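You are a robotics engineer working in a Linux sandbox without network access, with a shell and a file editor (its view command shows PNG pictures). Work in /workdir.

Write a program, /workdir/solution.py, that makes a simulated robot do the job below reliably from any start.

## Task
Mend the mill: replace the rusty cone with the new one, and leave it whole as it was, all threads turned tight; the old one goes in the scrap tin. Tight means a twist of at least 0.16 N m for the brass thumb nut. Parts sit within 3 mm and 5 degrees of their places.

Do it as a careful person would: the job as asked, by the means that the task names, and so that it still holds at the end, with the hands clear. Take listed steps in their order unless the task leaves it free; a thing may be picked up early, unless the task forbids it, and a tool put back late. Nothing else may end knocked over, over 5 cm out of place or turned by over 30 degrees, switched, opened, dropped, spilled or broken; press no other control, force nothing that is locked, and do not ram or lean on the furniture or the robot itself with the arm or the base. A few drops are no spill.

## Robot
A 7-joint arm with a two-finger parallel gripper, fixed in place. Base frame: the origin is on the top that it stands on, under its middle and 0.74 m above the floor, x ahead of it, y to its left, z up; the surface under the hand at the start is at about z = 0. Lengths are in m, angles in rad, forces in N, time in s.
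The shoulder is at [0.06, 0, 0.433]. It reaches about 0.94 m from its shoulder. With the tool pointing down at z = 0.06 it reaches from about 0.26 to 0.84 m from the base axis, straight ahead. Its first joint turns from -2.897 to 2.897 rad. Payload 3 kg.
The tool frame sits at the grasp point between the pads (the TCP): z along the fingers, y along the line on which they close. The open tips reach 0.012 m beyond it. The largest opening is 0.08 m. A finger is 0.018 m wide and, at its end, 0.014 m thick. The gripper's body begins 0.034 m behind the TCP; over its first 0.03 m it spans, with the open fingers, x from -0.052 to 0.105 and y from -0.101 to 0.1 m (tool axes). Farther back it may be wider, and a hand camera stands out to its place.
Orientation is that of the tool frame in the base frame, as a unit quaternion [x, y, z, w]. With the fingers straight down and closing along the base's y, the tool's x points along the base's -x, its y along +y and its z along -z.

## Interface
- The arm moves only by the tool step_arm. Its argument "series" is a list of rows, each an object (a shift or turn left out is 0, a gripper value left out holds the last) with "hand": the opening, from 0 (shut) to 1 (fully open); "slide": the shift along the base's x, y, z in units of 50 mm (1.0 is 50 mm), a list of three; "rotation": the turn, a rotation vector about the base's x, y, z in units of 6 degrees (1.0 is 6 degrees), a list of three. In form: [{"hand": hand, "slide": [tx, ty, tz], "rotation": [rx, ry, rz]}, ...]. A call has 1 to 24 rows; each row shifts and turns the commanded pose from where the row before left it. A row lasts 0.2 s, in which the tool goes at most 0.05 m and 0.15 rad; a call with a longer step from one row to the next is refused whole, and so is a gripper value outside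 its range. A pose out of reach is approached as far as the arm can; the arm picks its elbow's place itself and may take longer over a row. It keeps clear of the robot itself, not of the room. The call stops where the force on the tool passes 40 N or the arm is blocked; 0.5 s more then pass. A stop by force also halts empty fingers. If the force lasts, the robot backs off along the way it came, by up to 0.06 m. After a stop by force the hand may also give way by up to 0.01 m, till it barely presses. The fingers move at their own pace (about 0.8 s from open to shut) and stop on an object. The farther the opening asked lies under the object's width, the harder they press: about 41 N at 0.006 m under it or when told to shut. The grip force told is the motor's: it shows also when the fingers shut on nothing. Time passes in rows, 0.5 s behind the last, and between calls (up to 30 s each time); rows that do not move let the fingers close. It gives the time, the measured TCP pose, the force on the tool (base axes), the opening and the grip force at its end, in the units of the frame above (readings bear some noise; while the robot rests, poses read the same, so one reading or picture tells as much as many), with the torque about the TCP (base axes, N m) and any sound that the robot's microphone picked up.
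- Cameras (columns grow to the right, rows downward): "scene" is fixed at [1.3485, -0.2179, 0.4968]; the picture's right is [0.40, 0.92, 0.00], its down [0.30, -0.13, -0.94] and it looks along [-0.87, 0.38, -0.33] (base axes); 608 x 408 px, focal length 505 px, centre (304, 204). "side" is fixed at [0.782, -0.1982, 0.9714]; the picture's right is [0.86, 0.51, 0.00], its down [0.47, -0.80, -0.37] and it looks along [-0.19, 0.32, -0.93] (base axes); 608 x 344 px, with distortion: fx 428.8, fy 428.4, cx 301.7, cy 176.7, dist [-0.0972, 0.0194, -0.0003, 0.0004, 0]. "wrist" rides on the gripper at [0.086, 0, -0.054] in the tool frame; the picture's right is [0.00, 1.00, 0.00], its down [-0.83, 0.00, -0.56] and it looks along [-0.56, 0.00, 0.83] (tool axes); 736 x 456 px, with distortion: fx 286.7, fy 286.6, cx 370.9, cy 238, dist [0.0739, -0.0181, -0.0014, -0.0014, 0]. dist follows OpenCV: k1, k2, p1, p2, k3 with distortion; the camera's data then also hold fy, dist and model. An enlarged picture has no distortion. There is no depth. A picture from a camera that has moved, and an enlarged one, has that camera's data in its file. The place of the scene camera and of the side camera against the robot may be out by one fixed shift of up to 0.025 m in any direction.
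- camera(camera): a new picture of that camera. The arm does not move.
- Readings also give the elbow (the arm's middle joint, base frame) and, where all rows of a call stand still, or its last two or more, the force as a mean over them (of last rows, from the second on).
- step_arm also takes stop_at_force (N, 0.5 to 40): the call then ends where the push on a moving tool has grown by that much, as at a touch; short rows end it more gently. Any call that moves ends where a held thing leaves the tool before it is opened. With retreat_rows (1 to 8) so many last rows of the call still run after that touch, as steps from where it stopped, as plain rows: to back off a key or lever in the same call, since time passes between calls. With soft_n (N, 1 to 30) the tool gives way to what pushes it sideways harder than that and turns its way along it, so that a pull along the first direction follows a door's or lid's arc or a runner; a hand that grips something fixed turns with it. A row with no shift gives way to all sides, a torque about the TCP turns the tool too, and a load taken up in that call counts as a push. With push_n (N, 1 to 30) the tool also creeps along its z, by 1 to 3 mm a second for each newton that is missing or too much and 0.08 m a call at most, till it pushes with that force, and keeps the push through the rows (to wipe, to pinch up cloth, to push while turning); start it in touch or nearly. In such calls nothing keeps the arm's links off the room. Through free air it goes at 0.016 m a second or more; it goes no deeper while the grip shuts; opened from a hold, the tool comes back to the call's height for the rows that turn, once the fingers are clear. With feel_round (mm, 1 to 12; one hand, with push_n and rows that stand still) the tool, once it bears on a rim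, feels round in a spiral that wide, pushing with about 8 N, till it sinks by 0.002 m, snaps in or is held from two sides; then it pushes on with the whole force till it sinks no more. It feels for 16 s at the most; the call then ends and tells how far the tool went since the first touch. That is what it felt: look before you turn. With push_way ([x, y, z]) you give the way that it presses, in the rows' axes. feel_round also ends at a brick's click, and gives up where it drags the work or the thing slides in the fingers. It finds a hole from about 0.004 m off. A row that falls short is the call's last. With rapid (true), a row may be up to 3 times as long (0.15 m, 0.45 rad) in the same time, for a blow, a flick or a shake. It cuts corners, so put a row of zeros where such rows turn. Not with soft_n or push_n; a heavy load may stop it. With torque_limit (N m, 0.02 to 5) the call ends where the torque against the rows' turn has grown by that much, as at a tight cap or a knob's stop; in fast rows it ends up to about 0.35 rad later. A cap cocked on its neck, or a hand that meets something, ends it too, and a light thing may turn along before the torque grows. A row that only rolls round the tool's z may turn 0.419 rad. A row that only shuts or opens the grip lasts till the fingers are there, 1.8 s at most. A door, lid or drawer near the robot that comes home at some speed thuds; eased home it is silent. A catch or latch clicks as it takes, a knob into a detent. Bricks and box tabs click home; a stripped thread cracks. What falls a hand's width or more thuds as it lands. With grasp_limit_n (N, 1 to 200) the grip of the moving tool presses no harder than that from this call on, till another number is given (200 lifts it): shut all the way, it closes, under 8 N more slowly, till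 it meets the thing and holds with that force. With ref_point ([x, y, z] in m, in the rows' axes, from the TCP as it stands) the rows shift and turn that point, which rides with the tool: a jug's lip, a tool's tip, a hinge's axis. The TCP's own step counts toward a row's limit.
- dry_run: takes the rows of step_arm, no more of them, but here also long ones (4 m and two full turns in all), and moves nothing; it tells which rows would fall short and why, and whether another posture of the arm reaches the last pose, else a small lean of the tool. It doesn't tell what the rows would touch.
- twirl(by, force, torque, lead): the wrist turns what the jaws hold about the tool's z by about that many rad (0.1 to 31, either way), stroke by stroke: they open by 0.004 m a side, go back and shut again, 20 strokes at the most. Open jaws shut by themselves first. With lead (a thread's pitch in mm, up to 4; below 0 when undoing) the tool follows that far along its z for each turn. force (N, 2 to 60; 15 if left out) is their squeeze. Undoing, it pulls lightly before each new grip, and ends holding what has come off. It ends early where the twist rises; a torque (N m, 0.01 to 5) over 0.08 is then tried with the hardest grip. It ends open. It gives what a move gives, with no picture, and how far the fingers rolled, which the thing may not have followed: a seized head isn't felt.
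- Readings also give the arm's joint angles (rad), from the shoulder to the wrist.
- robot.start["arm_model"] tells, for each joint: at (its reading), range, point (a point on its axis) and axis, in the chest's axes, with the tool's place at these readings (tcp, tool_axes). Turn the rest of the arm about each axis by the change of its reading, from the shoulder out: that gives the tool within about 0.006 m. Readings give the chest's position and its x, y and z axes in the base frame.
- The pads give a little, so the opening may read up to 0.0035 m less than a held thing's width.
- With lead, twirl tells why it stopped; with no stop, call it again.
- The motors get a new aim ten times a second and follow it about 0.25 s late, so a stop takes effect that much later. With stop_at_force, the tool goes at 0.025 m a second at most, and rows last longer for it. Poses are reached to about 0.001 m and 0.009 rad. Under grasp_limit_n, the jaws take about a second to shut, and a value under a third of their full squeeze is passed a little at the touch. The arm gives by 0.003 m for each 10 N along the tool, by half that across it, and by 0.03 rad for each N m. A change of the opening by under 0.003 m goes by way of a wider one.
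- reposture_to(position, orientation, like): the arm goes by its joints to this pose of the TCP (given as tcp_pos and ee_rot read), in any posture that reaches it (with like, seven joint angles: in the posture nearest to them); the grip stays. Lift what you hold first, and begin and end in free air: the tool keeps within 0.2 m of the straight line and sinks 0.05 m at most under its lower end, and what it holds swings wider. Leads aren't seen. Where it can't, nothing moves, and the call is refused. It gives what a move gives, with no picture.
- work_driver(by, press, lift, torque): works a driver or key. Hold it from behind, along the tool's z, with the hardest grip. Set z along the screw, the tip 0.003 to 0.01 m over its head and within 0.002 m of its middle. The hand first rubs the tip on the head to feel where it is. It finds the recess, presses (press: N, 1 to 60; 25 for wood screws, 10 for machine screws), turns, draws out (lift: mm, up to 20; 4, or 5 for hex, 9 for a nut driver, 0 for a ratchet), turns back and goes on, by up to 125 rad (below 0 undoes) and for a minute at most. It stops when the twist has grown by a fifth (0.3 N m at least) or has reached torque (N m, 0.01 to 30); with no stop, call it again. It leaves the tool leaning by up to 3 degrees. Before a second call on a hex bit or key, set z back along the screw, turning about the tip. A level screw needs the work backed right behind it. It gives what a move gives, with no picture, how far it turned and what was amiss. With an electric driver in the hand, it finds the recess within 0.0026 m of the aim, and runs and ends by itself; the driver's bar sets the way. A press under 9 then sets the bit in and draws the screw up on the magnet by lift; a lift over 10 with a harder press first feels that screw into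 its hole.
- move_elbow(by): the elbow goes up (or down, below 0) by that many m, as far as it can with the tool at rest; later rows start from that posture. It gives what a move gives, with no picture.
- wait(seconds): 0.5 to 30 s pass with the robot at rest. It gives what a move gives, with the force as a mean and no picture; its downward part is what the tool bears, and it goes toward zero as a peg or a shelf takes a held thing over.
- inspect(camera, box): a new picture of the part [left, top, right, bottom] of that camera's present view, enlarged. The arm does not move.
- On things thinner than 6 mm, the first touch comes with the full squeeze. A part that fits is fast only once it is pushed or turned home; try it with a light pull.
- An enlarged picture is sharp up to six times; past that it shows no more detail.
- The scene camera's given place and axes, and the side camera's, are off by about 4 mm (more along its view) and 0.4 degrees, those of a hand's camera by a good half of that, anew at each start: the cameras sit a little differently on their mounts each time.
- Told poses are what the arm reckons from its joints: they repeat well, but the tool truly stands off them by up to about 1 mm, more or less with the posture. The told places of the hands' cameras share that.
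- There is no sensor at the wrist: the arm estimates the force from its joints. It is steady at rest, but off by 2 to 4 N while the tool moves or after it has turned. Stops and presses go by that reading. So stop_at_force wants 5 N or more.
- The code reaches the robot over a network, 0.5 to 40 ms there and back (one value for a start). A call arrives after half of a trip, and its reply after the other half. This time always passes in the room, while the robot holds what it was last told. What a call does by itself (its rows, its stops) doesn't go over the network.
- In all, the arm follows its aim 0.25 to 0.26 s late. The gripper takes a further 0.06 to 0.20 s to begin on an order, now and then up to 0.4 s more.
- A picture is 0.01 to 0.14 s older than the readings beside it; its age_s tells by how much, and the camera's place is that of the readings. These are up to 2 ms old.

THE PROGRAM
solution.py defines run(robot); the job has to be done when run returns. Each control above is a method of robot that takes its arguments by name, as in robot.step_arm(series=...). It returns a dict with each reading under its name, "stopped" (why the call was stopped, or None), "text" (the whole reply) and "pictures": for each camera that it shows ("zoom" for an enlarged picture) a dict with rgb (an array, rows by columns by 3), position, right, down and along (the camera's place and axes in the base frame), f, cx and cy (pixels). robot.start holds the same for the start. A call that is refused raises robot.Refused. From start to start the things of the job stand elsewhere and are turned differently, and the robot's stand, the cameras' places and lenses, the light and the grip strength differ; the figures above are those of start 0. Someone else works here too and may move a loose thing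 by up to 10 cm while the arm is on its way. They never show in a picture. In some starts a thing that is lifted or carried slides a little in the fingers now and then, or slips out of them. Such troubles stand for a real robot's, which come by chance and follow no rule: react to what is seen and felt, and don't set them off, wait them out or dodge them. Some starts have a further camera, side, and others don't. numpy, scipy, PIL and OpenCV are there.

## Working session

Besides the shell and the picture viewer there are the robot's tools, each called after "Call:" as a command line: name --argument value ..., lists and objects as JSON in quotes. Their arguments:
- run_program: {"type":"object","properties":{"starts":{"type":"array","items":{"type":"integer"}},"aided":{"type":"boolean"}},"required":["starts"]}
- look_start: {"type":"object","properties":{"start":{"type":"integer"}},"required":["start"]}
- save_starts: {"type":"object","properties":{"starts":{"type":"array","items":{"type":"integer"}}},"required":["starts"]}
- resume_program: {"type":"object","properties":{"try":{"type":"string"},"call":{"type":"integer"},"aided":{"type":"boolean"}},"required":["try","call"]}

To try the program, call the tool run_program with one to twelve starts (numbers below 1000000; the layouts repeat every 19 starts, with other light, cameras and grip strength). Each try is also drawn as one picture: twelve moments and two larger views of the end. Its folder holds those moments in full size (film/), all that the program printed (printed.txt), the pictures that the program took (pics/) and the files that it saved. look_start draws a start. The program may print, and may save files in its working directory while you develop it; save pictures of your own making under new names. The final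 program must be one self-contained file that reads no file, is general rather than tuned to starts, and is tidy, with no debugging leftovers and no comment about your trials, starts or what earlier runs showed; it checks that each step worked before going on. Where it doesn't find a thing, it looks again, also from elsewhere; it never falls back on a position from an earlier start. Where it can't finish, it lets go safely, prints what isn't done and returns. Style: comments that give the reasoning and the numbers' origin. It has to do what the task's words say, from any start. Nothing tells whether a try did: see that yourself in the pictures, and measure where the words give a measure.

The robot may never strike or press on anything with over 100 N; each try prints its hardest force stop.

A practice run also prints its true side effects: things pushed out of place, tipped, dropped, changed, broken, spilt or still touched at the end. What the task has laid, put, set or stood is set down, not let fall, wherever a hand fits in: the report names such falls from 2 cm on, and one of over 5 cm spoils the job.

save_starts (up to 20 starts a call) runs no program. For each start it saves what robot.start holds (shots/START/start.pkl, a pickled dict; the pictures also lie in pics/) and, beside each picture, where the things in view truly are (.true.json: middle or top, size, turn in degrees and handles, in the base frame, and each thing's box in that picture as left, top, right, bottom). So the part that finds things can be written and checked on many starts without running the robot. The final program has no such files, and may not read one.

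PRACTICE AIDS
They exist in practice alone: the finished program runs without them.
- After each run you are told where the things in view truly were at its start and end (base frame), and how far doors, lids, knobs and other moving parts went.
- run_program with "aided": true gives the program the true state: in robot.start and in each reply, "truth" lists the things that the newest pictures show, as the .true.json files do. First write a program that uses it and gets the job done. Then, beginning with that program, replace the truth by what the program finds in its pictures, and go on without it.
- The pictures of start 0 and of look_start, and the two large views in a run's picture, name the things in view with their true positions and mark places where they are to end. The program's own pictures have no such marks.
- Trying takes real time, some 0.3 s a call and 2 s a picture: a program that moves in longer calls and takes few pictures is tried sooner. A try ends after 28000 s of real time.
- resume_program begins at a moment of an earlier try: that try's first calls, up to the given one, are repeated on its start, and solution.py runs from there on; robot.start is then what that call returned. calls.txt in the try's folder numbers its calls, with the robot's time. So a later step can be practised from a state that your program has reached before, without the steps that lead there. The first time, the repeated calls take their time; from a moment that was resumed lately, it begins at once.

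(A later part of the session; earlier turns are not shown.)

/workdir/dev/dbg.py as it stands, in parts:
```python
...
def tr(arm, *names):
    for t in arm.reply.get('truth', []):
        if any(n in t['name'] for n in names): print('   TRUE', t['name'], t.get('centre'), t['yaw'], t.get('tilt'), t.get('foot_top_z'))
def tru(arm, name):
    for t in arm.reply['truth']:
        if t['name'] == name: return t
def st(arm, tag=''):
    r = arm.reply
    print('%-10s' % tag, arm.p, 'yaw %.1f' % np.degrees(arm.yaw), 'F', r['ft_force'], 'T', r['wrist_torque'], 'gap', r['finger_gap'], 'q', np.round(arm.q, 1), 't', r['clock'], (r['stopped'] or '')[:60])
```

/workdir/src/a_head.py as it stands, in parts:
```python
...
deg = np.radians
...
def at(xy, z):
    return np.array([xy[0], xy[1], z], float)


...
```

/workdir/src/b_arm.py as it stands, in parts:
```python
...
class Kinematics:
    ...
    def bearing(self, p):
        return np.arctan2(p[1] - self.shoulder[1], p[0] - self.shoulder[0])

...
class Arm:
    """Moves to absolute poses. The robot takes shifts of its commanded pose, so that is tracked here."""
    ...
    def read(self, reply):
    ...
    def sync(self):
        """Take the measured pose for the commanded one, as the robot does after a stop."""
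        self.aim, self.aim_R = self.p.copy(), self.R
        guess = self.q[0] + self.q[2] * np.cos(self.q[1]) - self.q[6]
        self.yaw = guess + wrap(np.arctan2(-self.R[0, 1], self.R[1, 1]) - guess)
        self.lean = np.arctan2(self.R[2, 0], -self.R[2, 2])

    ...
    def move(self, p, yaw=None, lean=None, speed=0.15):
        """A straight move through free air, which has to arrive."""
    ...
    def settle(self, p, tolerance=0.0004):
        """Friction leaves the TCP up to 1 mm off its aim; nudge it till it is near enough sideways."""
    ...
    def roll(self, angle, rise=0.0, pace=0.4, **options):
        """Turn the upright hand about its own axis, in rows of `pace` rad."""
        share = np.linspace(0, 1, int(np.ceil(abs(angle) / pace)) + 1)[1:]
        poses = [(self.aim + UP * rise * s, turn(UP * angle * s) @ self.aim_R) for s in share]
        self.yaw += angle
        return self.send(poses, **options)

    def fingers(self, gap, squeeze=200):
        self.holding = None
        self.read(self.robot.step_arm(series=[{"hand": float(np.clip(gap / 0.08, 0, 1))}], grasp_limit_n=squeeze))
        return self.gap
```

```bash
cd /workdir; d=$(ls -d runs/* | tail -1); head -24 $d/printed.txt | cut -c1-170; tail -8 $d/calls.txt
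```

```text
start      [0.5002 0.1199 0.1966] yaw 175.6 F [-0.2, 0.4, 0.8] T [-0.1, -0.07, 0.1] gap 0.0286 q [-0.   0.2  0.3  2.5 -0.1  0.4 -2.7] t 355.1 stopped in row 9: the force 
in 0       [0.5001 0.1203 0.1955] yaw -64.4 F [1.6, 4.4, 1.7] T [-0.63, -0.36, -0.36] gap 0.0288 q [ 0.7  0.2 -0.4  2.5  0.2  0.4  1.2] t 360.4 
   TRUE mill crank [0.535, 0.12, 0.176] 0.0 3 [0.154, 0.197]
   TRUE brass thumb nut [0.5, 0.12, 0.189] 115.0 0 [0.181, 0.197]
pull       [0.5001 0.1203 0.1955] yaw -64.4 F [4.2, 5.5, -6.9] T [-0.63, -0.43, -0.36] gap 0.0288 q [ 0.7  0.2 -0.4  2.5  0.2  0.4  1.2] t 361.4 
in 1       [0.5004 0.1197 0.1932] yaw -64.4 F [4.4, 1.5, -2.2] T [-0.45, -0.13, -0.28] gap 0.0288 q [ 0.7  0.2 -0.4  2.5  0.2  0.4  1.2] t 370.6 
   TRUE mill crank [0.535, 0.12, 0.176] 0.0 3 [0.154, 0.197]
   TRUE brass thumb nut [0.5, 0.12, 0.188] -124.0 0 [0.18, 0.196]
in 2       [0.5003 0.1196 0.1925] yaw -64.4 F [1.6, 1.7, 1.6] T [-0.33, -0.29, -0.32] gap 0.0288 q [ 0.7  0.2 -0.4  2.5  0.2  0.4  1.2] t 379.1 
   TRUE mill crank [0.535, 0.12, 0.176] 0.0 3 [0.154, 0.197]
   TRUE brass thumb nut [0.5, 0.12, 0.187] -5.0 0 [0.179, 0.195]
in 3       [0.5003 0.1195 0.1904] yaw -64.4 F [4.7, 0.1, -2.1] T [-0.51, -0.16, -0.27] gap 0.0288 q [ 0.7  0.2 -0.4  2.5  0.2  0.4  1.2] t 387.6 
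   TRUE mill crank [0.535, 0.12, 0.176] 0.0 3 [0.154, 0.197]
   TRUE brass thumb nut [0.5, 0.12, 0.186] 115.0 0 [0.178, 0.194]
in 4       [0.5003 0.1197 0.1889] yaw -64.4 F [6.2, 2.0, -1.2] T [-0.51, -0.13, -0.23] gap 0.0288 q [ 0.7  0.2 -0.4  2.5  0.2  0.4  1.2] t 396.1 
   TRUE mill crank [0.535, 0.12, 0.176] 0.0 3 [0.154, 0.197]
   TRUE brass thumb nut [0.5, 0.12, 0.185] -125.0 0 [0.177, 0.193]
in 5       [0.5002 0.1198 0.1877] yaw -64.4 F [2.8, 2.7, -0.7] T [-0.45, -0.25, -0.21] gap 0.0288 q [ 0.7  0.2 -0.4  2.5  0.2  0.4  1.2] t 404.6 
   TRUE mill crank [0.535, 0.12, 0.176] 0.0 3 [0.154, 0.197]
   TRUE brass thumb nut [0.5, 0.12, 0.185] -5.0 0 [0.177, 0.193]
in 6       [0.5003 0.1197 0.1858] yaw -64.4 F [1.5, 3.4, 0.2] T [-0.56, -0.32, -0.3] gap 0.029 q [ 0.7  0.3 -0.4  2.5  0.3  0.4  1.2] t 413.4 
   TRUE mill crank [0.535, 0.119, 0.176] -1.0 3 [0.154, 0.197]
   TRUE brass thumb nut [0.5, 0.12, 0.184] 115.0 0 [0.176, 0.192]
in 7       [0.5002 0.1197 0.1852] yaw -64.4 F [2.8, 4.5, 1.4] T [-0.58, 0.05, -0.11] gap 0.029 q [ 0.7  0.3 -0.4  2.5  0.3  0.4  1.2] t 421.7 
243 444.8 s step_arm
244 450.1 s step_arm
245 451.6 s step_arm
246 454.3 s step_arm
247 455.6 s step_arm
248 460.9 s step_arm
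249 461.9 s step_arm
250 464.6 s step_arm
```

```bash
cd /workdir && ls -la . src dev runs && cat src/a_head.py src/b_arm.py
```

```text
.:
total 14588
drwxr-xr-x  8 agent agent    4096 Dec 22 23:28 .
drwxr-xr-x 22 root  root     4096 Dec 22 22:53 ..
drwxr-xr-x  2 agent agent    4096 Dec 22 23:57 dev
-rw-r--r--  1 agent agent  923061 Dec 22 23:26 m.png
-rw-r--r--  1 agent agent 3406571 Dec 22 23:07 m_scene0.png
-rw-r--r--  1 agent agent 3633165 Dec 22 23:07 m_scene1.png
-rw-r--r--  1 agent agent 3199458 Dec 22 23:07 m_wrist0.png
-rw-r--r--  1 agent agent 3701053 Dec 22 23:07 m_wrist1.png
-rw-r--r--  1 agent agent    2154 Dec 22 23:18 meas.py
-rw-r--r--  1 agent agent     704 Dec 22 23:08 mont.py
-rw-r--r--  1 agent agent    1379 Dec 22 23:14 ortho.py
drwxr-xr-x  2 agent agent    4096 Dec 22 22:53 pics
drwxr-xr-x 14 agent agent    4096 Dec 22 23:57 runs
drwxr-xr-x 21 agent agent    4096 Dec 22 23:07 shots
-rw-r--r--  1 agent agent     605 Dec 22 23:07 show_truth.py
-rw-r--r--  1 agent agent   10458 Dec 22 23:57 solution.py
drwxr-xr-x  2 agent agent    4096 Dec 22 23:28 src
drwxr-xr-x  3 agent agent    4096 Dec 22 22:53 start0

dev:
total 64
drwxr-xr-x 2 agent agent 4096 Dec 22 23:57 .
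drwxr-xr-x 8 agent agent 4096 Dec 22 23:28 ..
-rw-r--r-- 1 agent agent 3540 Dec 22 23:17 base.py
-rw-r--r-- 1 agent agent  619 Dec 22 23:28 dbg.py
-rw-r--r-- 1 agent agent  766 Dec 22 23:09 e1.py
-rw-r--r-- 1 agent agent 3037 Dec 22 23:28 e10.py
-rw-r--r-- 1 agent agent  531 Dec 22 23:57 e11.py
-rw-r--r-- 1 agent agent 1464 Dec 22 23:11 e2.py
-rw-r--r-- 1 agent agent  720 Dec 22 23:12 e3.py
-rw-r--r-- 1 agent agent 1512 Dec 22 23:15 e4.py
-rw-r--r-- 1 agent agent  971 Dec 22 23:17 e5.py
-rw-r--r-- 1 agent agent  863 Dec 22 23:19 e6.py
-rw-r--r-- 1 agent agent 1568 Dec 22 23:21 e7.py
-rw-r--r-- 1 agent agent 2937 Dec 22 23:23 e8.py
-rw-r--r-- 1 agent agent  299 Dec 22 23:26 e9.py
-rw-r--r-- 1 agent agent 1115 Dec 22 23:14 geo.py

runs:
total 56
drwxr-xr-x 14 agent agent 4096 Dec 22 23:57 .
drwxr-xr-x  8 agent agent 4096 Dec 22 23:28 ..
drwxr-xr-x  4 agent agent 4096 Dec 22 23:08 002_start2
drwxr-xr-x  4 agent agent 4096 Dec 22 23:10 003_start2
drwxr-xr-x  4 agent agent 4096 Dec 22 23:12 004_start2
drwxr-xr-x  4 agent agent 4096 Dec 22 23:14 005_start2
drwxr-xr-x  4 agent agent 4096 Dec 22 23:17 006_start2
drwxr-xr-x  4 agent agent 4096 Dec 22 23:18 007_start2
drwxr-xr-x  4 agent agent 4096 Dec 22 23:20 008_start2
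drwxr-xr-x  4 agent agent 4096 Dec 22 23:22 009_start2
drwxr-xr-x  4 agent agent 4096 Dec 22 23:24 010_start2
drwxr-xr-x  4 agent agent 4096 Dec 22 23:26 011_start2
drwxr-xr-x  4 agent agent 4096 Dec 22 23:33 012_start1
drwxr-xr-x  3 agent agent 4096 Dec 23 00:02 013_start1

src:
total 24
drwxr-xr-x 2 agent agent 4096 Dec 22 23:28 .
drwxr-xr-x 8 agent agent 4096 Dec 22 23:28 ..
-rw-r--r-- 1 agent agent  999 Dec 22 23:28 a_head.py
-rw-r--r-- 1 agent agent 8309 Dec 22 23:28 b_arm.py
import cv2
import numpy as np
from scipy import ndimage
from scipy.optimize import least_squares
from scipy.spatial.transform import Rotation

UP = np.array([0.0, 0.0, 1.0])
deg = np.radians


class Trouble(Exception):
    """A step could not be done; the text says which."""


class Dropped(Trouble):
    """The held part has left the fingers."""


def say(*words):
    print(*words, flush=True)


def wrap(angle, period=2 * np.pi):
    return (angle + period / 2) % period - period / 2


def heading(angle):
    return np.array([np.cos(angle), np.sin(angle), 0.0])


def at(xy, z):
    return np.array([xy[0], xy[1], z], float)


def turn(vector):
    return cv2.Rodrigues(np.asarray(vector, float))[0]


def turn_of(matrix):
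    return Rotation.from_matrix(matrix).as_rotvec()


def hand_axes(yaw, lean=0.0):
    """Tool axes: fingers down, the camera looking along `yaw`; a lean above 0 raises the camera's side."""
    return turn([0, 0, yaw]) @ turn([0, lean, 0]) @ np.diag([-1.0, 1.0, -1.0])


# ---------------------------------------------------------------------------------------------
# The arm
# ---------------------------------------------------------------------------------------------

class Kinematics:
    """The arm's own model, used to judge reach and to keep the elbow up."""

    def __init__(self, start):
        model = start["arm_model"]
        origin, axes = np.array(start["chest position"]), np.array(start["chest axes"]).T
        self.zero = np.array(model["at"])
        self.low, self.high = np.array(model["range"]).T
        self.points = origin + np.array(model["point"]) @ axes.T
        self.axes = np.array(model["axis"]) @ axes.T
        self.axes /= np.linalg.norm(self.axes, axis=1)[:, None]
        self.tcp = origin + axes @ model["tcp"]
        self.tool = axes @ np.array(model["tool_axes"]).T
        self.shoulder = self.points[0]

    def bearing(self, p):
        return np.arctan2(p[1] - self.shoulder[1], p[0] - self.shoulder[0])

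    def forward(self, q):
        """TCP, tool axes, and each joint's point and axis at the joint angles q."""
        R, t, points, axes = np.eye(3), np.zeros(3), [], []
        for point, axis, angle in zip(self.points, self.axes, q - self.zero):
            points.append(R @ point + t)
            axes.append(R @ axis)
            step = turn(axis * angle)
            t = t + R @ (point - step @ point)
            R = R @ step
        return R @ self.tcp + t, R @ self.tool, np.array(points), np.array(axes)

    def posture(self, p, yaw, lean=0.0):
        """Elbow-up joint angles for a pose, or None. `yaw` counts whole turns: the last joint follows it."""
        goal, bearing = hand_axes(yaw, lean), self.bearing(p)
        roll = bearing - yaw
        q = np.array([bearing, 0.3, 0.0, 2.1, -lean * np.sin(roll), 0.7 + 0.7 * lean * np.cos(roll), roll])
        stiff = np.array([1.0, 1.0, 0.15, 1.0, 0.7, 1.0, 1.0])      # the third joint swings the elbow out
        for _ in range(40):
            tcp, axes, points, joints = self.forward(q)
            error = np.r_[p - tcp, 0.3 * cv2.Rodrigues(goal @ axes.T)[0].ravel()]
            if np.abs(error).max() < 3e-4:
                return q if self.margin(q) > 0.1 else None
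            J = np.vstack([np.cross(joints, tcp - points).T, 0.3 * joints.T]) * stiff
            step = stiff * (J.T @ np.linalg.solve(J @ J.T + 2e-4 * np.eye(6), error))
            q = q + step * min(1.0, 0.4 / np.abs(step).max())
        return None

    def margin(self, q):
        """Least distance of a joint from its stop; an almost straight elbow (0.5 rad) counts as one."""
        return min((q - self.low).min(), (self.high - q).min(), q[3] - 0.5)


class Arm:
    """Moves to absolute poses. The robot takes shifts of its commanded pose, so that is tracked here."""

    def __init__(self, robot):
        self.robot, self.kin = robot, Kinematics(robot.start)
        self.holding = None
        self.read(robot.start)
        self.sync()

    def read(self, reply):
        self.reply = reply
        self.p = np.array(reply["tcp_pos"])
        self.R = Rotation.from_quat(reply["ee_rot"]).as_matrix()
        self.q = np.array(reply["joint angles"])
        self.gap = reply["finger_gap"]
        self.force = np.array(reply.get("mean force", reply["ft_force"]))
        return reply

    def sync(self):
        """Take the measured pose for the commanded one, as the robot does after a stop."""
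        self.aim, self.aim_R = self.p.copy(), self.R
        guess = self.q[0] + self.q[2] * np.cos(self.q[1]) - self.q[6]
        self.yaw = guess + wrap(np.arctan2(-self.R[0, 1], self.R[1, 1]) - guess)
        self.lean = np.arctan2(self.R[2, 0], -self.R[2, 2])

    def send(self, poses, **options):
        """Run through the poses (place, axes), a row each. True if the last one was reached."""
        rows = []
        for p, R in poses:
            rows.append({"slide": ((p - self.aim) / 0.05).tolist(),
                         "rotation": (turn_of(R @ self.aim_R.T) / deg(6)).tolist()})
            self.aim, self.aim_R = p, R
        stopped = False
        for first in range(0, len(rows), 24):
            reply = self.read(self.robot.step_arm(series=rows[first:first + 24], **options))
            stopped = bool(reply["stopped"]) or "out of reach" in reply["text"]
            if stopped:
                break
        off = np.linalg.norm(self.p - self.aim) > 0.004 or np.linalg.norm(turn_of(self.R @ self.aim_R.T)) > 0.04
        if stopped or off:
            self.sync()
        self.check_hold()
        return not (stopped or off)

    def check_hold(self):
        # The thinnest thing held is the hopper's rim, which reads 4 mm.
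        if self.holding and (self.gap < 0.002 or "left the tool" in (self.reply["stopped"] or "")):
            name, self.holding = self.holding, None
            raise Dropped(name)

    def line(self, p, yaw=None, lean=None, speed=0.15, eased=True, **options):
        """One straight move; eased moves start and end gently. True if it arrived."""
        p = np.array(p, float)
        start, end = np.r_[self.aim, self.yaw, self.lean], np.r_[p, self.yaw, self.lean]
        end[3:] = [old if new is None else new for old, new in zip(end[3:], (yaw, lean))]
        way = end - start
        # A row lasts 0.2 s and may turn 0.15 rad; an eased move peaks at pi / 2 of its mean pace.
        rows = max(np.linalg.norm(way[:3]) / min(0.2 * speed, 0.03), np.linalg.norm(way[3:]) / 0.085, 1)
        share = np.linspace(0, 1, int(np.ceil(rows)) + 1)[1:]
        if eased:
            share = (1 - np.cos(np.pi * share)) / 2
        steps = start + share[:, None] * way
        self.yaw, self.lean = end[3:]
        return self.send([(s[:3], hand_axes(s[3], s[4])) for s in steps], **options)

    def move(self, p, yaw=None, lean=None, speed=0.15):
        """A straight move through free air, which has to arrive."""
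        yaw, lean = self.yaw if yaw is None else yaw, self.lean if lean is None else lean
        for _ in range(3):
            if self.line(p, yaw, lean, speed):
                return
            if "force" in (self.reply["stopped"] or ""):
                raise Trouble("the hand met something on its way")
            if self.p[2] > 0.24:
                self.raise_elbow(0.0)
        raise Trouble("the arm cannot reach %s" % np.round(p, 3))

    def raise_elbow(self, slack=0.6):
        """The arm lets its elbow wander near joint stops; bring it back up, the hand staying in place."""
        q = self.kin.posture(self.aim, self.yaw, self.lean)
        if q is None or np.abs(q - self.q).max() <= slack:
            return
        yaw, lean, aim = self.yaw, self.lean, self.aim
        try:
            self.read(self.robot.reposture_to(position=aim.tolist(), like=q.tolist(),
                                              orientation=Rotation.from_matrix(hand_axes(yaw, lean)).as_quat().tolist()))
        except self.robot.Refused:
            return
        self.sync()
        self.check_hold()
        self.line(aim, yaw, lean)

    def settle(self, p, tolerance=0.0004):
        """Friction leaves the TCP up to 1 mm off its aim; nudge it till it is near enough sideways."""
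        p = np.array(p, float)
        for _ in range(5):
            error = p - self.p
            if np.linalg.norm(error[:2]) < tolerance and abs(error[2]) < 0.001:
                break
            self.aim = p - 0.6 * error
            self.send([(p, self.aim_R)])

    def touch(self, z, force=5.0, speed=0.005):
        """Down to z or to a touch; True at a touch. At 5 mm/s the 0.25 s lag of a stop costs about 1 mm."""
        return not self.line(at(self.aim, z), speed=speed, eased=False, stop_at_force=force)

    def roll(self, angle, rise=0.0, pace=0.4, **options):
        """Turn the upright hand about its own axis, in rows of `pace` rad."""
        share = np.linspace(0, 1, int(np.ceil(abs(angle) / pace)) + 1)[1:]
        poses = [(self.aim + UP * rise * s, turn(UP * angle * s) @ self.aim_R) for s in share]
        self.yaw += angle
        return self.send(poses, **options)

    def fingers(self, gap, squeeze=200):
        self.holding = None
        self.read(self.robot.step_arm(series=[{"hand": float(np.clip(gap / 0.08, 0, 1))}], grasp_limit_n=squeeze))
        return self.gap
```

```bash
cd /workdir && cat dev/dbg.py dev/e10.py dev/e11.py dev/geo.py
```

```text
import pickle, time
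np.set_printoptions(precision=4, suppress=True, linewidth=170)
def tr(arm, *names):
    for t in arm.reply.get('truth', []):
        if any(n in t['name'] for n in names): print('   TRUE', t['name'], t.get('centre'), t['yaw'], t.get('tilt'), t.get('foot_top_z'))
def tru(arm, name):
    for t in arm.reply['truth']:
        if t['name'] == name: return t
def st(arm, tag=''):
    r = arm.reply
    print('%-10s' % tag, arm.p, 'yaw %.1f' % np.degrees(arm.yaw), 'F', r['ft_force'], 'T', r['wrist_torque'], 'gap', r['finger_gap'], 'q', np.round(arm.q, 1), 't', r['clock'], (r['stopped'] or '')[:60])
def run(robot):
    a=Arm(robot); t0=time.time()
    T={t['name']:t for t in robot.start['truth']}
    M=at(T['brass hopper']['centre'],0); Y=deg(T['brass hopper']['yaw']); F=turn(UP*Y)
    C=at(T['new cone']['centre'],0); S=at(T['scrap']['top'],0)
    def over(P,yaw,lean=0,z=0.26):
        a.move(at(a.aim,max(z,a.aim[2]) if a.aim[2]<z else a.aim[2]),speed=0.08); a.move(at(P,z),yaw,lean); a.raise_elbow()
    def pick(P,z,gap,name):
        a.fingers(gap); a.move(at(P,z+0.02)); a.move(at(P,z),speed=0.03); a.settle(at(P,z)); a.fingers(0); a.holding=name; st(a,'pick '+name)
    def put(P,z,gap):
        a.move(at(P,z+0.007),speed=0.1); a.touch(z-0.005); st(a,'put'); a.fingers(gap)
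    b=a.kin.bearing(M)
    over(M,b-1.3); a.fingers(0.04); a.move(at(M,0.1875)); a.settle(at(M,0.1875))
    for k in range(14):
        a.fingers(0,30)
        if k==0:
            for j in range(8): a.roll(0.03); st(a,'break')
            a.roll(deg(240)-0.24,0.0008)
        else: a.roll(deg(240),0.00083)
        z=a.p[2]
        if k>=7:
            a.line(a.aim+UP*0.003,speed=0.01); st(a,'pull')
            if a.p[2]>z+0.002: break
            a.line(a.aim-UP*0.003)
        a.fingers(0.038); a.roll(-deg(240)); st(a,'stroke'); tr(a,'nut')
    a.holding='nut'
    print('real',time.time()-t0)
    PN=M+F@[0.03,-0.18,0]; PC=M+F@[-0.14,-0.19,0]; PL=M+F@[-0.17,-0.07,0]; PH=M+F@[-0.18,0.05,0]
    over(PN,Y+np.pi/2); put(PN,0.014,0.045); PN=a.p.copy()
    over(M,Y); pick(M,0.171,0.045,'crank'); over(PC,Y); put(PC,0.014,0.045); PC=a.p.copy()
    over(M,Y); pick(M,0.159,0.045,'lid'); over(PL,Y); put(PL,0.025,0.045); PL=a.p.copy()
    G=M+F@[0,-0.0425,0]; over(G,Y,deg(45)); pick(G,0.1405,0.016,'hopper')
    PH=PH+F@[-0.0425,0,0]; over(PH,Y-1.3,deg(45)); put(PH,0.0475,0.016); PH=a.p.copy()
    over(M,Y); pick(M,0.171,0.03,'cone'); over(S,Y,z=0.29); put(S,0.092,0.03)
    cy=Y+wrap(deg(T['new cone']['yaw'])-Y,np.pi/2)
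    over(C,cy); pick(C,0.088,0.03,'cone'); over(M,Y,z=0.29); a.move(at(M,0.277)); a.settle(at(M,0.277)); tr(a,'new cone')
    a.touch(0.262,6); st(a,'cone in'); a.touch(0.178,10,0.025); st(a,'cone dn'); a.touch(0.165); st(a,'cone seat'); a.fingers(0.03); tr(a,'new cone')
    over(PH,Y-1.3,deg(45)); pick(PH,0.0475,0.016,'hopper'); over(G,Y,deg(45)); tr(a,'brass hopper'); a.move(at(G,0.24)); a.touch(0.15,8,0.025); st(a,'hop dn'); a.touch(0.134); st(a,'hop seat'); a.fingers(0.016); tr(a,'brass hopper')
    over(PL,Y); pick(PL,0.025,0.045,'lid'); over(M,Y); a.move(at(M,0.2)); a.settle(at(M,0.2)); tr(a,'lid'); a.touch(0.166,6,0.01); st(a,'lid dn'); a.touch(0.152); st(a,'lid seat'); a.fingers(0.045); tr(a,'lid','new cone')
    over(PC,Y); pick(PC,0.0145,0.045,'crank'); over(M,Y); a.move(at(M,0.192)); a.settle(at(M,0.192)); tr(a,'crank'); a.touch(0.165); st(a,'crank seat'); a.fingers(0.045); tr(a,'crank','new cone')
    over(PN,Y+np.pi/2); pick(PN,0.0145,0.045,'nut'); over(M,b+2.8); a.move(at(M,0.204)); a.settle(at(M,0.204)); tr(a,'nut'); a.touch(0.19); st(a,'nut on'); tr(a,'nut')
    print('real',time.time()-t0)
def run(robot):
    a=Arm(robot); t0=time.time()
    M=np.array([0.5,0.12,0]); st(a,'start'); b=a.kin.bearing(M)
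    for k in range(12):
        a.fingers(0,20)
        if k==0: a.line(a.aim-UP*0.001)
        ok=a.roll(-deg(240),-0.00083,pace=0.3,torque_limit=0.4); st(a,'in %d'%k); tr(a,'nut','crank')
        if not ok: print(a.reply['text']); break
        if k==0:
            a.line(a.aim+UP*0.003,speed=0.01); st(a,'pull'); a.line(a.aim-UP*0.003)
        a.fingers(0.038); a.roll(deg(240)); 
    print('real',time.time()-t0)
import numpy as np, cv2, json, pickle, glob
def load(path):
    c=json.load(open(path.replace('.png','.json')))
    c={k:(np.array(v,float) if isinstance(v,list) else v) for k,v in c.items()}
    c['rgb']=cv2.imread(path)[:,:,::-1].copy(); return c
def project(c,P):
    d=np.asarray(P,float)-c['position']; Z=d@c['along']; x=d@c['right']/Z; y=d@c['down']/Z
    if 'dist' in c:
        k1,k2,p1,p2,k3=c['dist']; r2=x*x+y*y; k=1+k1*r2+k2*r2**2+k3*r2**3
        x,y=x*k+2*p1*x*y+p2*(r2+2*x*x), y*k+p1*(r2+2*y*y)+2*p2*x*y
        Z=np.where(r2>2.5,-1,Z)
    uv=np.stack([c['f']*x+c['cx'],c.get('fy',c['f'])*y+c['cy']],-1)
    return np.where((Z>0)[...,None],uv,-1e4)
def ray(c,uv):
    uv=np.asarray(uv,float); x=(uv[...,0]-c['cx'])/c['f']; y=(uv[...,1]-c['cy'])/c.get('fy',c['f'])
    return x[...,None]*c['right']+y[...,None]*c['down']+c['along']
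def onplane(c,uv,z):
    d=ray(c,uv); return c['position']+d*((z-c['position'][2])/d[...,2])[...,None]
def truths(s):
    th={}
    for f in glob.glob(f'/workdir/shots/{s}/pics/*.true.json'):
        for t in json.load(open(f))['things']: th[t['name']]=t
    return th
```

```bash
cd /workdir && cat runs/013_start1/printed.txt | cut -c1-260; tail -60 runs/013_start1/calls.txt | cut -c1-200
```

```text
start      [0.5002 0.1199 0.1966] yaw 175.6 F [-0.2, 0.4, 0.8] T [-0.1, -0.07, 0.1] gap 0.0286 q [-0.   0.2  0.3  2.5 -0.1  0.4 -2.7] t 355.1 stopped in row 9: the force on the tool changed by as much a
in 0       [0.5001 0.1203 0.1955] yaw -64.4 F [1.6, 4.4, 1.7] T [-0.63, -0.36, -0.36] gap 0.0288 q [ 0.7  0.2 -0.4  2.5  0.2  0.4  1.2] t 360.4 
   TRUE mill crank [0.535, 0.12, 0.176] 0.0 3 [0.154, 0.197]
   TRUE brass thumb nut [0.5, 0.12, 0.189] 115.0 0 [0.181, 0.197]
pull       [0.5001 0.1203 0.1955] yaw -64.4 F [4.2, 5.5, -6.9] T [-0.63, -0.43, -0.36] gap 0.0288 q [ 0.7  0.2 -0.4  2.5  0.2  0.4  1.2] t 361.4 
in 1       [0.5004 0.1197 0.1932] yaw -64.4 F [4.4, 1.5, -2.2] T [-0.45, -0.13, -0.28] gap 0.0288 q [ 0.7  0.2 -0.4  2.5  0.2  0.4  1.2] t 370.6 
   TRUE mill crank [0.535, 0.12, 0.176] 0.0 3 [0.154, 0.197]
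   TRUE brass thumb nut [0.5, 0.12, 0.188] -124.0 0 [0.18, 0.196]
in 2       [0.5003 0.1196 0.1925] yaw -64.4 F [1.6, 1.7, 1.6] T [-0.33, -0.29, -0.32] gap 0.0288 q [ 0.7  0.2 -0.4  2.5  0.2  0.4  1.2] t 379.1 
   TRUE mill crank [0.535, 0.12, 0.176] 0.0 3 [0.154, 0.197]
   TRUE brass thumb nut [0.5, 0.12, 0.187] -5.0 0 [0.179, 0.195]
in 3       [0.5003 0.1195 0.1904] yaw -64.4 F [4.7, 0.1, -2.1] T [-0.51, -0.16, -0.27] gap 0.0288 q [ 0.7  0.2 -0.4  2.5  0.2  0.4  1.2] t 387.6 
   TRUE mill crank [0.535, 0.12, 0.176] 0.0 3 [0.154, 0.197]
   TRUE brass thumb nut [0.5, 0.12, 0.186] 115.0 0 [0.178, 0.194]
in 4       [0.5003 0.1197 0.1889] yaw -64.4 F [6.2, 2.0, -1.2] T [-0.51, -0.13, -0.23] gap 0.0288 q [ 0.7  0.2 -0.4  2.5  0.2  0.4  1.2] t 396.1 
   TRUE mill crank [0.535, 0.12, 0.176] 0.0 3 [0.154, 0.197]
   TRUE brass thumb nut [0.5, 0.12, 0.185] -125.0 0 [0.177, 0.193]
in 5       [0.5002 0.1198 0.1877] yaw -64.4 F [2.8, 2.7, -0.7] T [-0.45, -0.25, -0.21] gap 0.0288 q [ 0.7  0.2 -0.4  2.5  0.2  0.4  1.2] t 404.6 
   TRUE mill crank [0.535, 0.12, 0.176] 0.0 3 [0.154, 0.197]
   TRUE brass thumb nut [0.5, 0.12, 0.185] -5.0 0 [0.177, 0.193]
in 6       [0.5003 0.1197 0.1858] yaw -64.4 F [1.5, 3.4, 0.2] T [-0.56, -0.32, -0.3] gap 0.029 q [ 0.7  0.3 -0.4  2.5  0.3  0.4  1.2] t 413.4 
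   TRUE mill crank [0.535, 0.119, 0.176] -1.0 3 [0.154, 0.197]
   TRUE brass thumb nut [0.5, 0.12, 0.184] 115.0 0 [0.176, 0.192]
in 7       [0.5002 0.1197 0.1852] yaw -64.4 F [2.8, 4.5, 1.4] T [-0.58, 0.05, -0.11] gap 0.029 q [ 0.7  0.3 -0.4  2.5  0.3  0.4  1.2] t 421.7 
   TRUE mill crank [0.535, 0.112, 0.176] -13.0 2 [0.155, 0.197]
   TRUE brass thumb nut [0.5, 0.12, 0.183] -124.0 0 [0.175, 0.191]
in 8       [0.5002 0.1199 0.1831] yaw -63.4 F [1.9, 3.3, -0.6] T [-0.54, -0.18, -0.12] gap 0.029 q [ 0.7  0.3 -0.4  2.5  0.3  0.4  1.2] t 430.2 
   TRUE mill crank [0.493, 0.154, 0.176] 101.0 3 [0.154, 0.197]
   TRUE brass thumb nut [0.5, 0.12, 0.182] -1.0 0 [0.174, 0.19]
in 9       [0.5004 0.12   0.182 ] yaw -63.4 F [2.9, 3.0, -1.1] T [-0.56, -0.19, -0.38] gap 0.0291 q [ 0.7  0.3 -0.4  2.5  0.3  0.4  1.2] t 439.8 
   TRUE mill crank [0.529, 0.099, 0.176] -34.0 3 [0.155, 0.197]
   TRUE brass thumb nut [0.5, 0.12, 0.182] -5.0 0 [0.174, 0.19]
in 10      [0.5    0.1199 0.1807] yaw -63.4 F [3.0, 3.1, -2.3] T [-0.53, -0.18, -0.3] gap 0.029 q [ 0.7  0.3 -0.4  2.5  0.3  0.4  1.2] t 450.1 
   TRUE mill crank [0.466, 0.112, 0.176] -166.0 3 [0.155, 0.198]
   TRUE brass thumb nut [0.5, 0.12, 0.182] -5.0 0 [0.174, 0.19]
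in 11      [0.5001 0.12   0.1792] yaw -63.4 F [2.8, 2.7, -2.0] T [-0.52, -0.22, -0.32] gap 0.0291 q [ 0.7  0.3 -0.4  2.5  0.3  0.4  1.2] t 460.9 
   TRUE mill crank [0.531, 0.136, 0.177] 29.0 1 [0.156, 0.197]
   TRUE brass thumb nut [0.5, 0.12, 0.182] -5.0 0 [0.174, 0.19]
real 79.15138411521912
191 340.3 s step_arm
192 341.0 s step_arm
193 341.7 s step_arm
194 343.4 s step_arm
195 347.1 s step_arm
196 351.2 s step_arm
197 352.1 s step_arm
198 352.9 s step_arm
199 355.1 s step_arm
200 356.4 s step_arm
201 357.1 s step_arm
202 360.4 s step_arm
203 361.4 s step_arm
204 362.1 s step_arm
205 363.2 s step_arm
206 365.9 s step_arm
207 367.3 s step_arm
208 370.6 s step_arm
209 371.7 s step_arm
210 374.4 s step_arm
211 375.8 s step_arm
212 379.1 s step_arm
213 380.2 s step_arm
214 382.9 s step_arm
215 384.3 s step_arm
216 387.6 s step_arm
217 388.7 s step_arm
218 391.4 s step_arm
219 392.8 s step_arm
220 396.1 s step_arm
221 397.2 s step_arm
222 399.9 s step_arm
223 401.3 s step_arm
224 404.6 s step_arm
225 406.0 s step_arm
226 408.8 s step_arm
227 410.1 s step_arm
228 413.4 s step_arm
229 414.3 s step_arm
230 417.1 s step_arm
231 418.4 s step_arm
232 421.7 s step_arm
233 422.8 s step_arm
234 425.6 s step_arm
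235 426.9 s step_arm
236 430.2 s step_arm
237 431.6 s step_arm
238 434.4 s step_arm
239 435.7 s step_arm
240 439.8 s step_arm
241 440.7 s step_arm
242 443.5 s step_arm
243 444.8 s step_arm
244 450.1 s step_arm
245 451.6 s step_arm
246 454.3 s step_arm
247 455.6 s step_arm
248 460.9 s step_arm
249 461.9 s step_arm
250 464.6 s step_arm
```

```bash
cd /workdir && cat > dev/e12.py <<'EOF'
def run(robot):
    a=Arm(robot); t0=time.time()
    M=np.array([0.5,0.12,0]); st(a,'start'); b=a.kin.bearing(M); tr(a,'nut','crank')
    a.move(at(M,0.1908)); a.settle(at(M,0.1908)); st(a,'z')
    for k in range(3):
        r=a.read(robot.twirl(by=20,force=15,torque=0.25,lead=1.25)); a.sync(); print(r['text']); print({k:v for k,v in r.items() if k not in('text','truth','pictures')}); st(a,'twirl'); tr(a,'nut','crank')
        if r['stopped']: break
    print('real',time.time()-t0)
EOF
cat src/a_head.py src/b_arm.py dev/dbg.py dev/e12.py > solution.py
```

```text
(no output)
```

Call:
resume_program --try "013_start1" --call 226 --aided true

```text
start 1: the program ran to its end; ended at 464 s after 3 calls; force stops 0; side effects: none; picture: runs/014_start1/film.png
truly, at the start (base frame, m): new cone middle [0.686, 0.104, 0.045], turned 143.0 degrees; brass hopper middle [0.5, 0.12, 0.117], turned 0.0 degrees; hopper lid middle [0.5, 0.12, 0.146], turned 0.0 degrees; mill crank middle [0.535, 0.12, 0.176], turned 0.0 degrees; brass thumb nut middle [0.5, 0.12, 0.182], turned 0.0 degrees; scrap top [0.748, 0.241, 0.004], turned 4.0 degrees; poppy mill leaflet middle [0.383, 0.38, 0.133], turned 8.0 degrees
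truly, at the end (base frame, m): brass hopper middle [0.499, 0.119, 0.117], turned 4.0 degrees; hopper lid middle [0.501, 0.12, 0.146], turned 0.0 degrees; mill crank middle [0.535, 0.12, 0.176], turned 0.0 degrees; brass thumb nut middle [0.5, 0.12, 0.182], turned 2.0 degrees; rusty cone middle [0.748, 0.241, 0.049], turned 0.0 degrees; scrap top [0.748, 0.241, 0.004], turned 4.0 degrees; poppy mill leaflet middle [0.383, 0.38, 0.133], turned 8.0 degrees; scrap tin middle [0.748, 0.241, 0.015], turned 4.0 degrees
start      [0.5    0.1195 0.1869] yaw 176.3 F [-0.7, -0.9, -0.4] T [0.13, -0.04, 0.19] gap 0.0378 q [-0.1  0.2  0.3  2.5 -0.2  0.4 -2.7] t 408.8 
   TRUE mill crank [0.535, 0.12, 0.176] 0.0 3 [0.154, 0.197]
   TRUE brass thumb nut [0.5, 0.12, 0.185] -5.0 0 [0.177, 0.193]
z          [0.5001 0.1198 0.1917] yaw 176.3 F [-1.0, -0.2, -1.0] T [-0.05, -0.06, 0.04] gap 0.0378 q [-0.1  0.2  0.3  2.5 -0.2  0.4 -2.7] t 410.2 
clock: 464.1
tcp_pos: [0.5002, 0.1199, 0.1876]
ee_rot: [0.334, 0.943, 0.001, -0.002]
ft_force: [1.5, 2.9, -0.5]
mean force: [1.6, 2.81, -0.39]
wrist_torque: [-0.54, -0.37, -0.11]
finger_gap: 0.0444
gripper_force: 0.1
joint angles: [0.625, 0.243, -0.325, 2.536, 0.211, 0.386, 0.792]
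elbow: [0.1991, 0.068, 0.7208]
chest position: [0.0001, 0.0, 0.4328]
chest axes: [[1.0, 0.0, 0.0], [0.0, 1.0, 0.0], [0.0, 0.0, 1.0]]
fingers rolled: 13.125
strokes: 6
stopped: the twist at the wrist rose to the torque asked for
{'stopped': 'the twist at the wrist rose to the torque asked for', 'clock': 464.1, 'tcp_pos': [0.5002, 0.1199, 0.1876], 'ee_rot': [0.334, 0.943, 0.001, -0.002], 'ft_force': [1.5, 2.9, -0.5], 'mean force': [1.6, 2.81, -0.39], 'wrist_torque': [-0.54, -0.37, -0.11], 'finger_gap': 0.0444, 'gripper_force': 0.1, 'joint angles': [0.625, 0.243, -0.325, 2.536, 0.211, 0.386, 0.792], 'elbow': [0.1991, 0.068, 0.7208], 'chest position': [0.0001, 0.0, 0.4328], 'chest axes': [[1.0, 0.0, 0.0], [0.0, 1.0, 0.0], [0.0, 0.0, 1.0]], 'fingers rolled': 13.125, 'strokes': 6}
twirl      [0.5002 0.1199 0.1876] yaw -39.0 F [1.5, 2.9, -0.5] T [-0.54, -0.37, -0.11] gap 0.0444 q [ 0.6  0.2 -0.3  2.5  0.2  0.4  0.8] t 464.1 the twist at the wrist rose to the torque asked for
   TRUE mill crank [0.535, 0.12, 0.176] 0.0 3 [0.154, 0.197]
   TRUE brass thumb nut [0.5, 0.12, 0.182] 2.0 0 [0.174, 0.19]
real 32.88288402557373
```

```bash
cd /workdir && tail -4 runs/014_start1/calls.txt; cat > dev/e13.py <<'EOF'
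def run(robot):
    a=Arm(robot); t0=time.time()
    st(a,'start'); print(tru(a,'brass thumb nut'))
    def log(tag):
        r=a.reply; n=tru(a,'brass thumb nut')
        print(tag,'yaw %.1f'%np.degrees(np.arctan2(-a.R[0,1],a.R[1,1])),'q7 %.3f'%a.q[6],'Tz',r['wrist_torque'][2],'gap',a.gap,'nut',n['yaw'],r['stopped'],[l for l in r['text'].split('\n') if 'sound' in l or 'crack' in l])
    a.fingers(0,200); log('grip')
    for k in range(20): a.roll(deg(1.5)); log('undo')
    for k in range(50): a.roll(-deg(1.5)); log('do')
    for k in range(30): a.roll(deg(1.5)); log('undo')
EOF
cat src/a_head.py src/b_arm.py dev/dbg.py dev/e13.py > solution.py
```

```text
226 408.8 s step_arm
227 409.5 s step_arm
228 410.2 s step_arm
229 464.1 s twirl
```

Call:
resume_program --try "014_start1" --call 229 --aided true

```text
start 1: the program ran to its end; ended at 538 s after 101 calls; force stops 0; side effects: pm nut is still touched; picture: runs/015_start1/film.png
truly, at the start (base frame, m): new cone middle [0.686, 0.104, 0.045], turned 143.0 degrees; brass hopper middle [0.5, 0.12, 0.117], turned 0.0 degrees; hopper lid middle [0.5, 0.12, 0.146], turned 0.0 degrees; mill crank middle [0.535, 0.12, 0.176], turned 0.0 degrees; brass thumb nut middle [0.5, 0.12, 0.182], turned 0.0 degrees; scrap top [0.748, 0.241, 0.004], turned 4.0 degrees; poppy mill leaflet middle [0.383, 0.38, 0.133], turned 8.0 degrees
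truly, at the end (base frame, m): brass hopper middle [0.499, 0.119, 0.117], turned 4.0 degrees; hopper lid middle [0.501, 0.12, 0.146], turned 0.0 degrees; mill crank middle [0.535, 0.12, 0.176], turned 0.0 degrees; brass thumb nut middle [0.5, 0.12, 0.182], turned 40.0 degrees; rusty cone middle [0.748, 0.241, 0.049], turned 0.0 degrees; scrap top [0.748, 0.241, 0.004], turned 4.0 degrees; poppy mill leaflet middle [0.383, 0.38, 0.133], turned 8.0 degrees; scrap tin middle [0.748, 0.241, 0.015], turned 4.0 degrees
 1.236 Tz 0.4 gap 0.0286 nut -5.0 None []
do yaw -67.7 q7 1.258 Tz 0.49 gap 0.0286 nut -5.0 None []
do yaw -69.2 q7 1.281 Tz 0.38 gap 0.0288 nut -5.0 None []
do yaw -70.8 q7 1.304 Tz 0.32 gap 0.029 nut -5.0 None []
do yaw -72.3 q7 1.330 Tz 0.27 gap 0.0291 nut -5.0 None []
do yaw -73.8 q7 1.353 Tz 0.23 gap 0.0293 nut -5.0 None []
do yaw -75.3 q7 1.377 Tz 0.11 gap 0.0293 nut -5.0 None []
do yaw -76.8 q7 1.401 Tz 0.08 gap 0.0293 nut -5.0 None []
do yaw -78.7 q7 1.431 Tz 0.09 gap 0.0293 nut -5.0 None []
do yaw -80.3 q7 1.457 Tz 0.04 gap 0.0293 nut -5.0 None []
do yaw -81.8 q7 1.478 Tz 0.03 gap 0.0293 nut -5.0 None []
do yaw -83.4 q7 1.503 Tz 0.04 gap 0.0293 nut -5.0 None []
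undo yaw -82.9 q7 1.496 Tz -0.49 gap 0.0293 nut -4.0 None []
undo yaw -81.2 q7 1.471 Tz -0.48 gap 0.0293 nut -3.0 None []
undo yaw -79.7 q7 1.447 Tz -0.48 gap 0.0293 nut -1.0 None []
undo yaw -78.3 q7 1.426 Tz -0.46 gap 0.0293 nut 0.0 None []
undo yaw -76.9 q7 1.403 Tz -0.51 gap 0.0293 nut 2.0 None []
undo yaw -75.0 q7 1.374 Tz -0.5 gap 0.0293 nut 3.0 None []
undo yaw -73.6 q7 1.351 Tz -0.48 gap 0.0293 nut 5.0 None []
undo yaw -72.2 q7 1.330 Tz -0.44 gap 0.0293 nut 6.0 None []
undo yaw -70.5 q7 1.304 Tz -0.37 gap 0.0293 nut 8.0 None []
undo yaw -69.2 q7 1.283 Tz -0.39 gap 0.0293 nut 9.0 None []
undo yaw -67.3 q7 1.253 Tz -0.33 gap 0.0293 nut 11.0 None []
undo yaw -66.0 q7 1.234 Tz -0.32 gap 0.0293 nut 12.0 None []
undo yaw -64.6 q7 1.211 Tz -0.35 gap 0.0293 nut 14.0 None []
undo yaw -62.8 q7 1.182 Tz -0.31 gap 0.0293 nut 16.0 None []
undo yaw -61.2 q7 1.157 Tz -0.24 gap 0.0293 nut 17.0 None []
undo yaw -59.7 q7 1.136 Tz -0.28 gap 0.0293 nut 19.0 None []
undo yaw -58.4 q7 1.114 Tz -0.22 gap 0.0293 nut 20.0 None []
undo yaw -57.0 q7 1.091 Tz -0.26 gap 0.0293 nut 22.0 None []
undo yaw -55.5 q7 1.066 Tz -0.21 gap 0.0293 nut 23.0 None []
undo yaw -53.7 q7 1.040 Tz -0.18 gap 0.0293 nut 25.0 None []
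undo yaw -52.3 q7 1.018 Tz -0.18 gap 0.0293 nut 26.0 None []
undo yaw -50.8 q7 0.993 Tz -0.16 gap 0.0293 nut 28.0 None []
undo yaw -49.2 q7 0.969 Tz -0.18 gap 0.0293 nut 29.0 None []
undo yaw -47.6 q7 0.944 Tz -0.22 gap 0.0293 nut 31.0 None []
undo yaw -46.2 q7 0.920 Tz -0.23 gap 0.0293 nut 32.0 None []
undo yaw -44.7 q7 0.897 Tz -0.26 gap 0.0293 nut 34.0 None []
undo yaw -43.4 q7 0.876 Tz -0.27 gap 0.0293 nut 35.0 None []
undo yaw -41.6 q7 0.846 Tz -0.2 gap 0.0293 nut 37.0 None []
undo yaw -40.3 q7 0.827 Tz -0.21 gap 0.0293 nut 38.0 None []
undo yaw -38.8 q7 0.803 Tz -0.14 gap 0.0293 nut 40.0 None []
```

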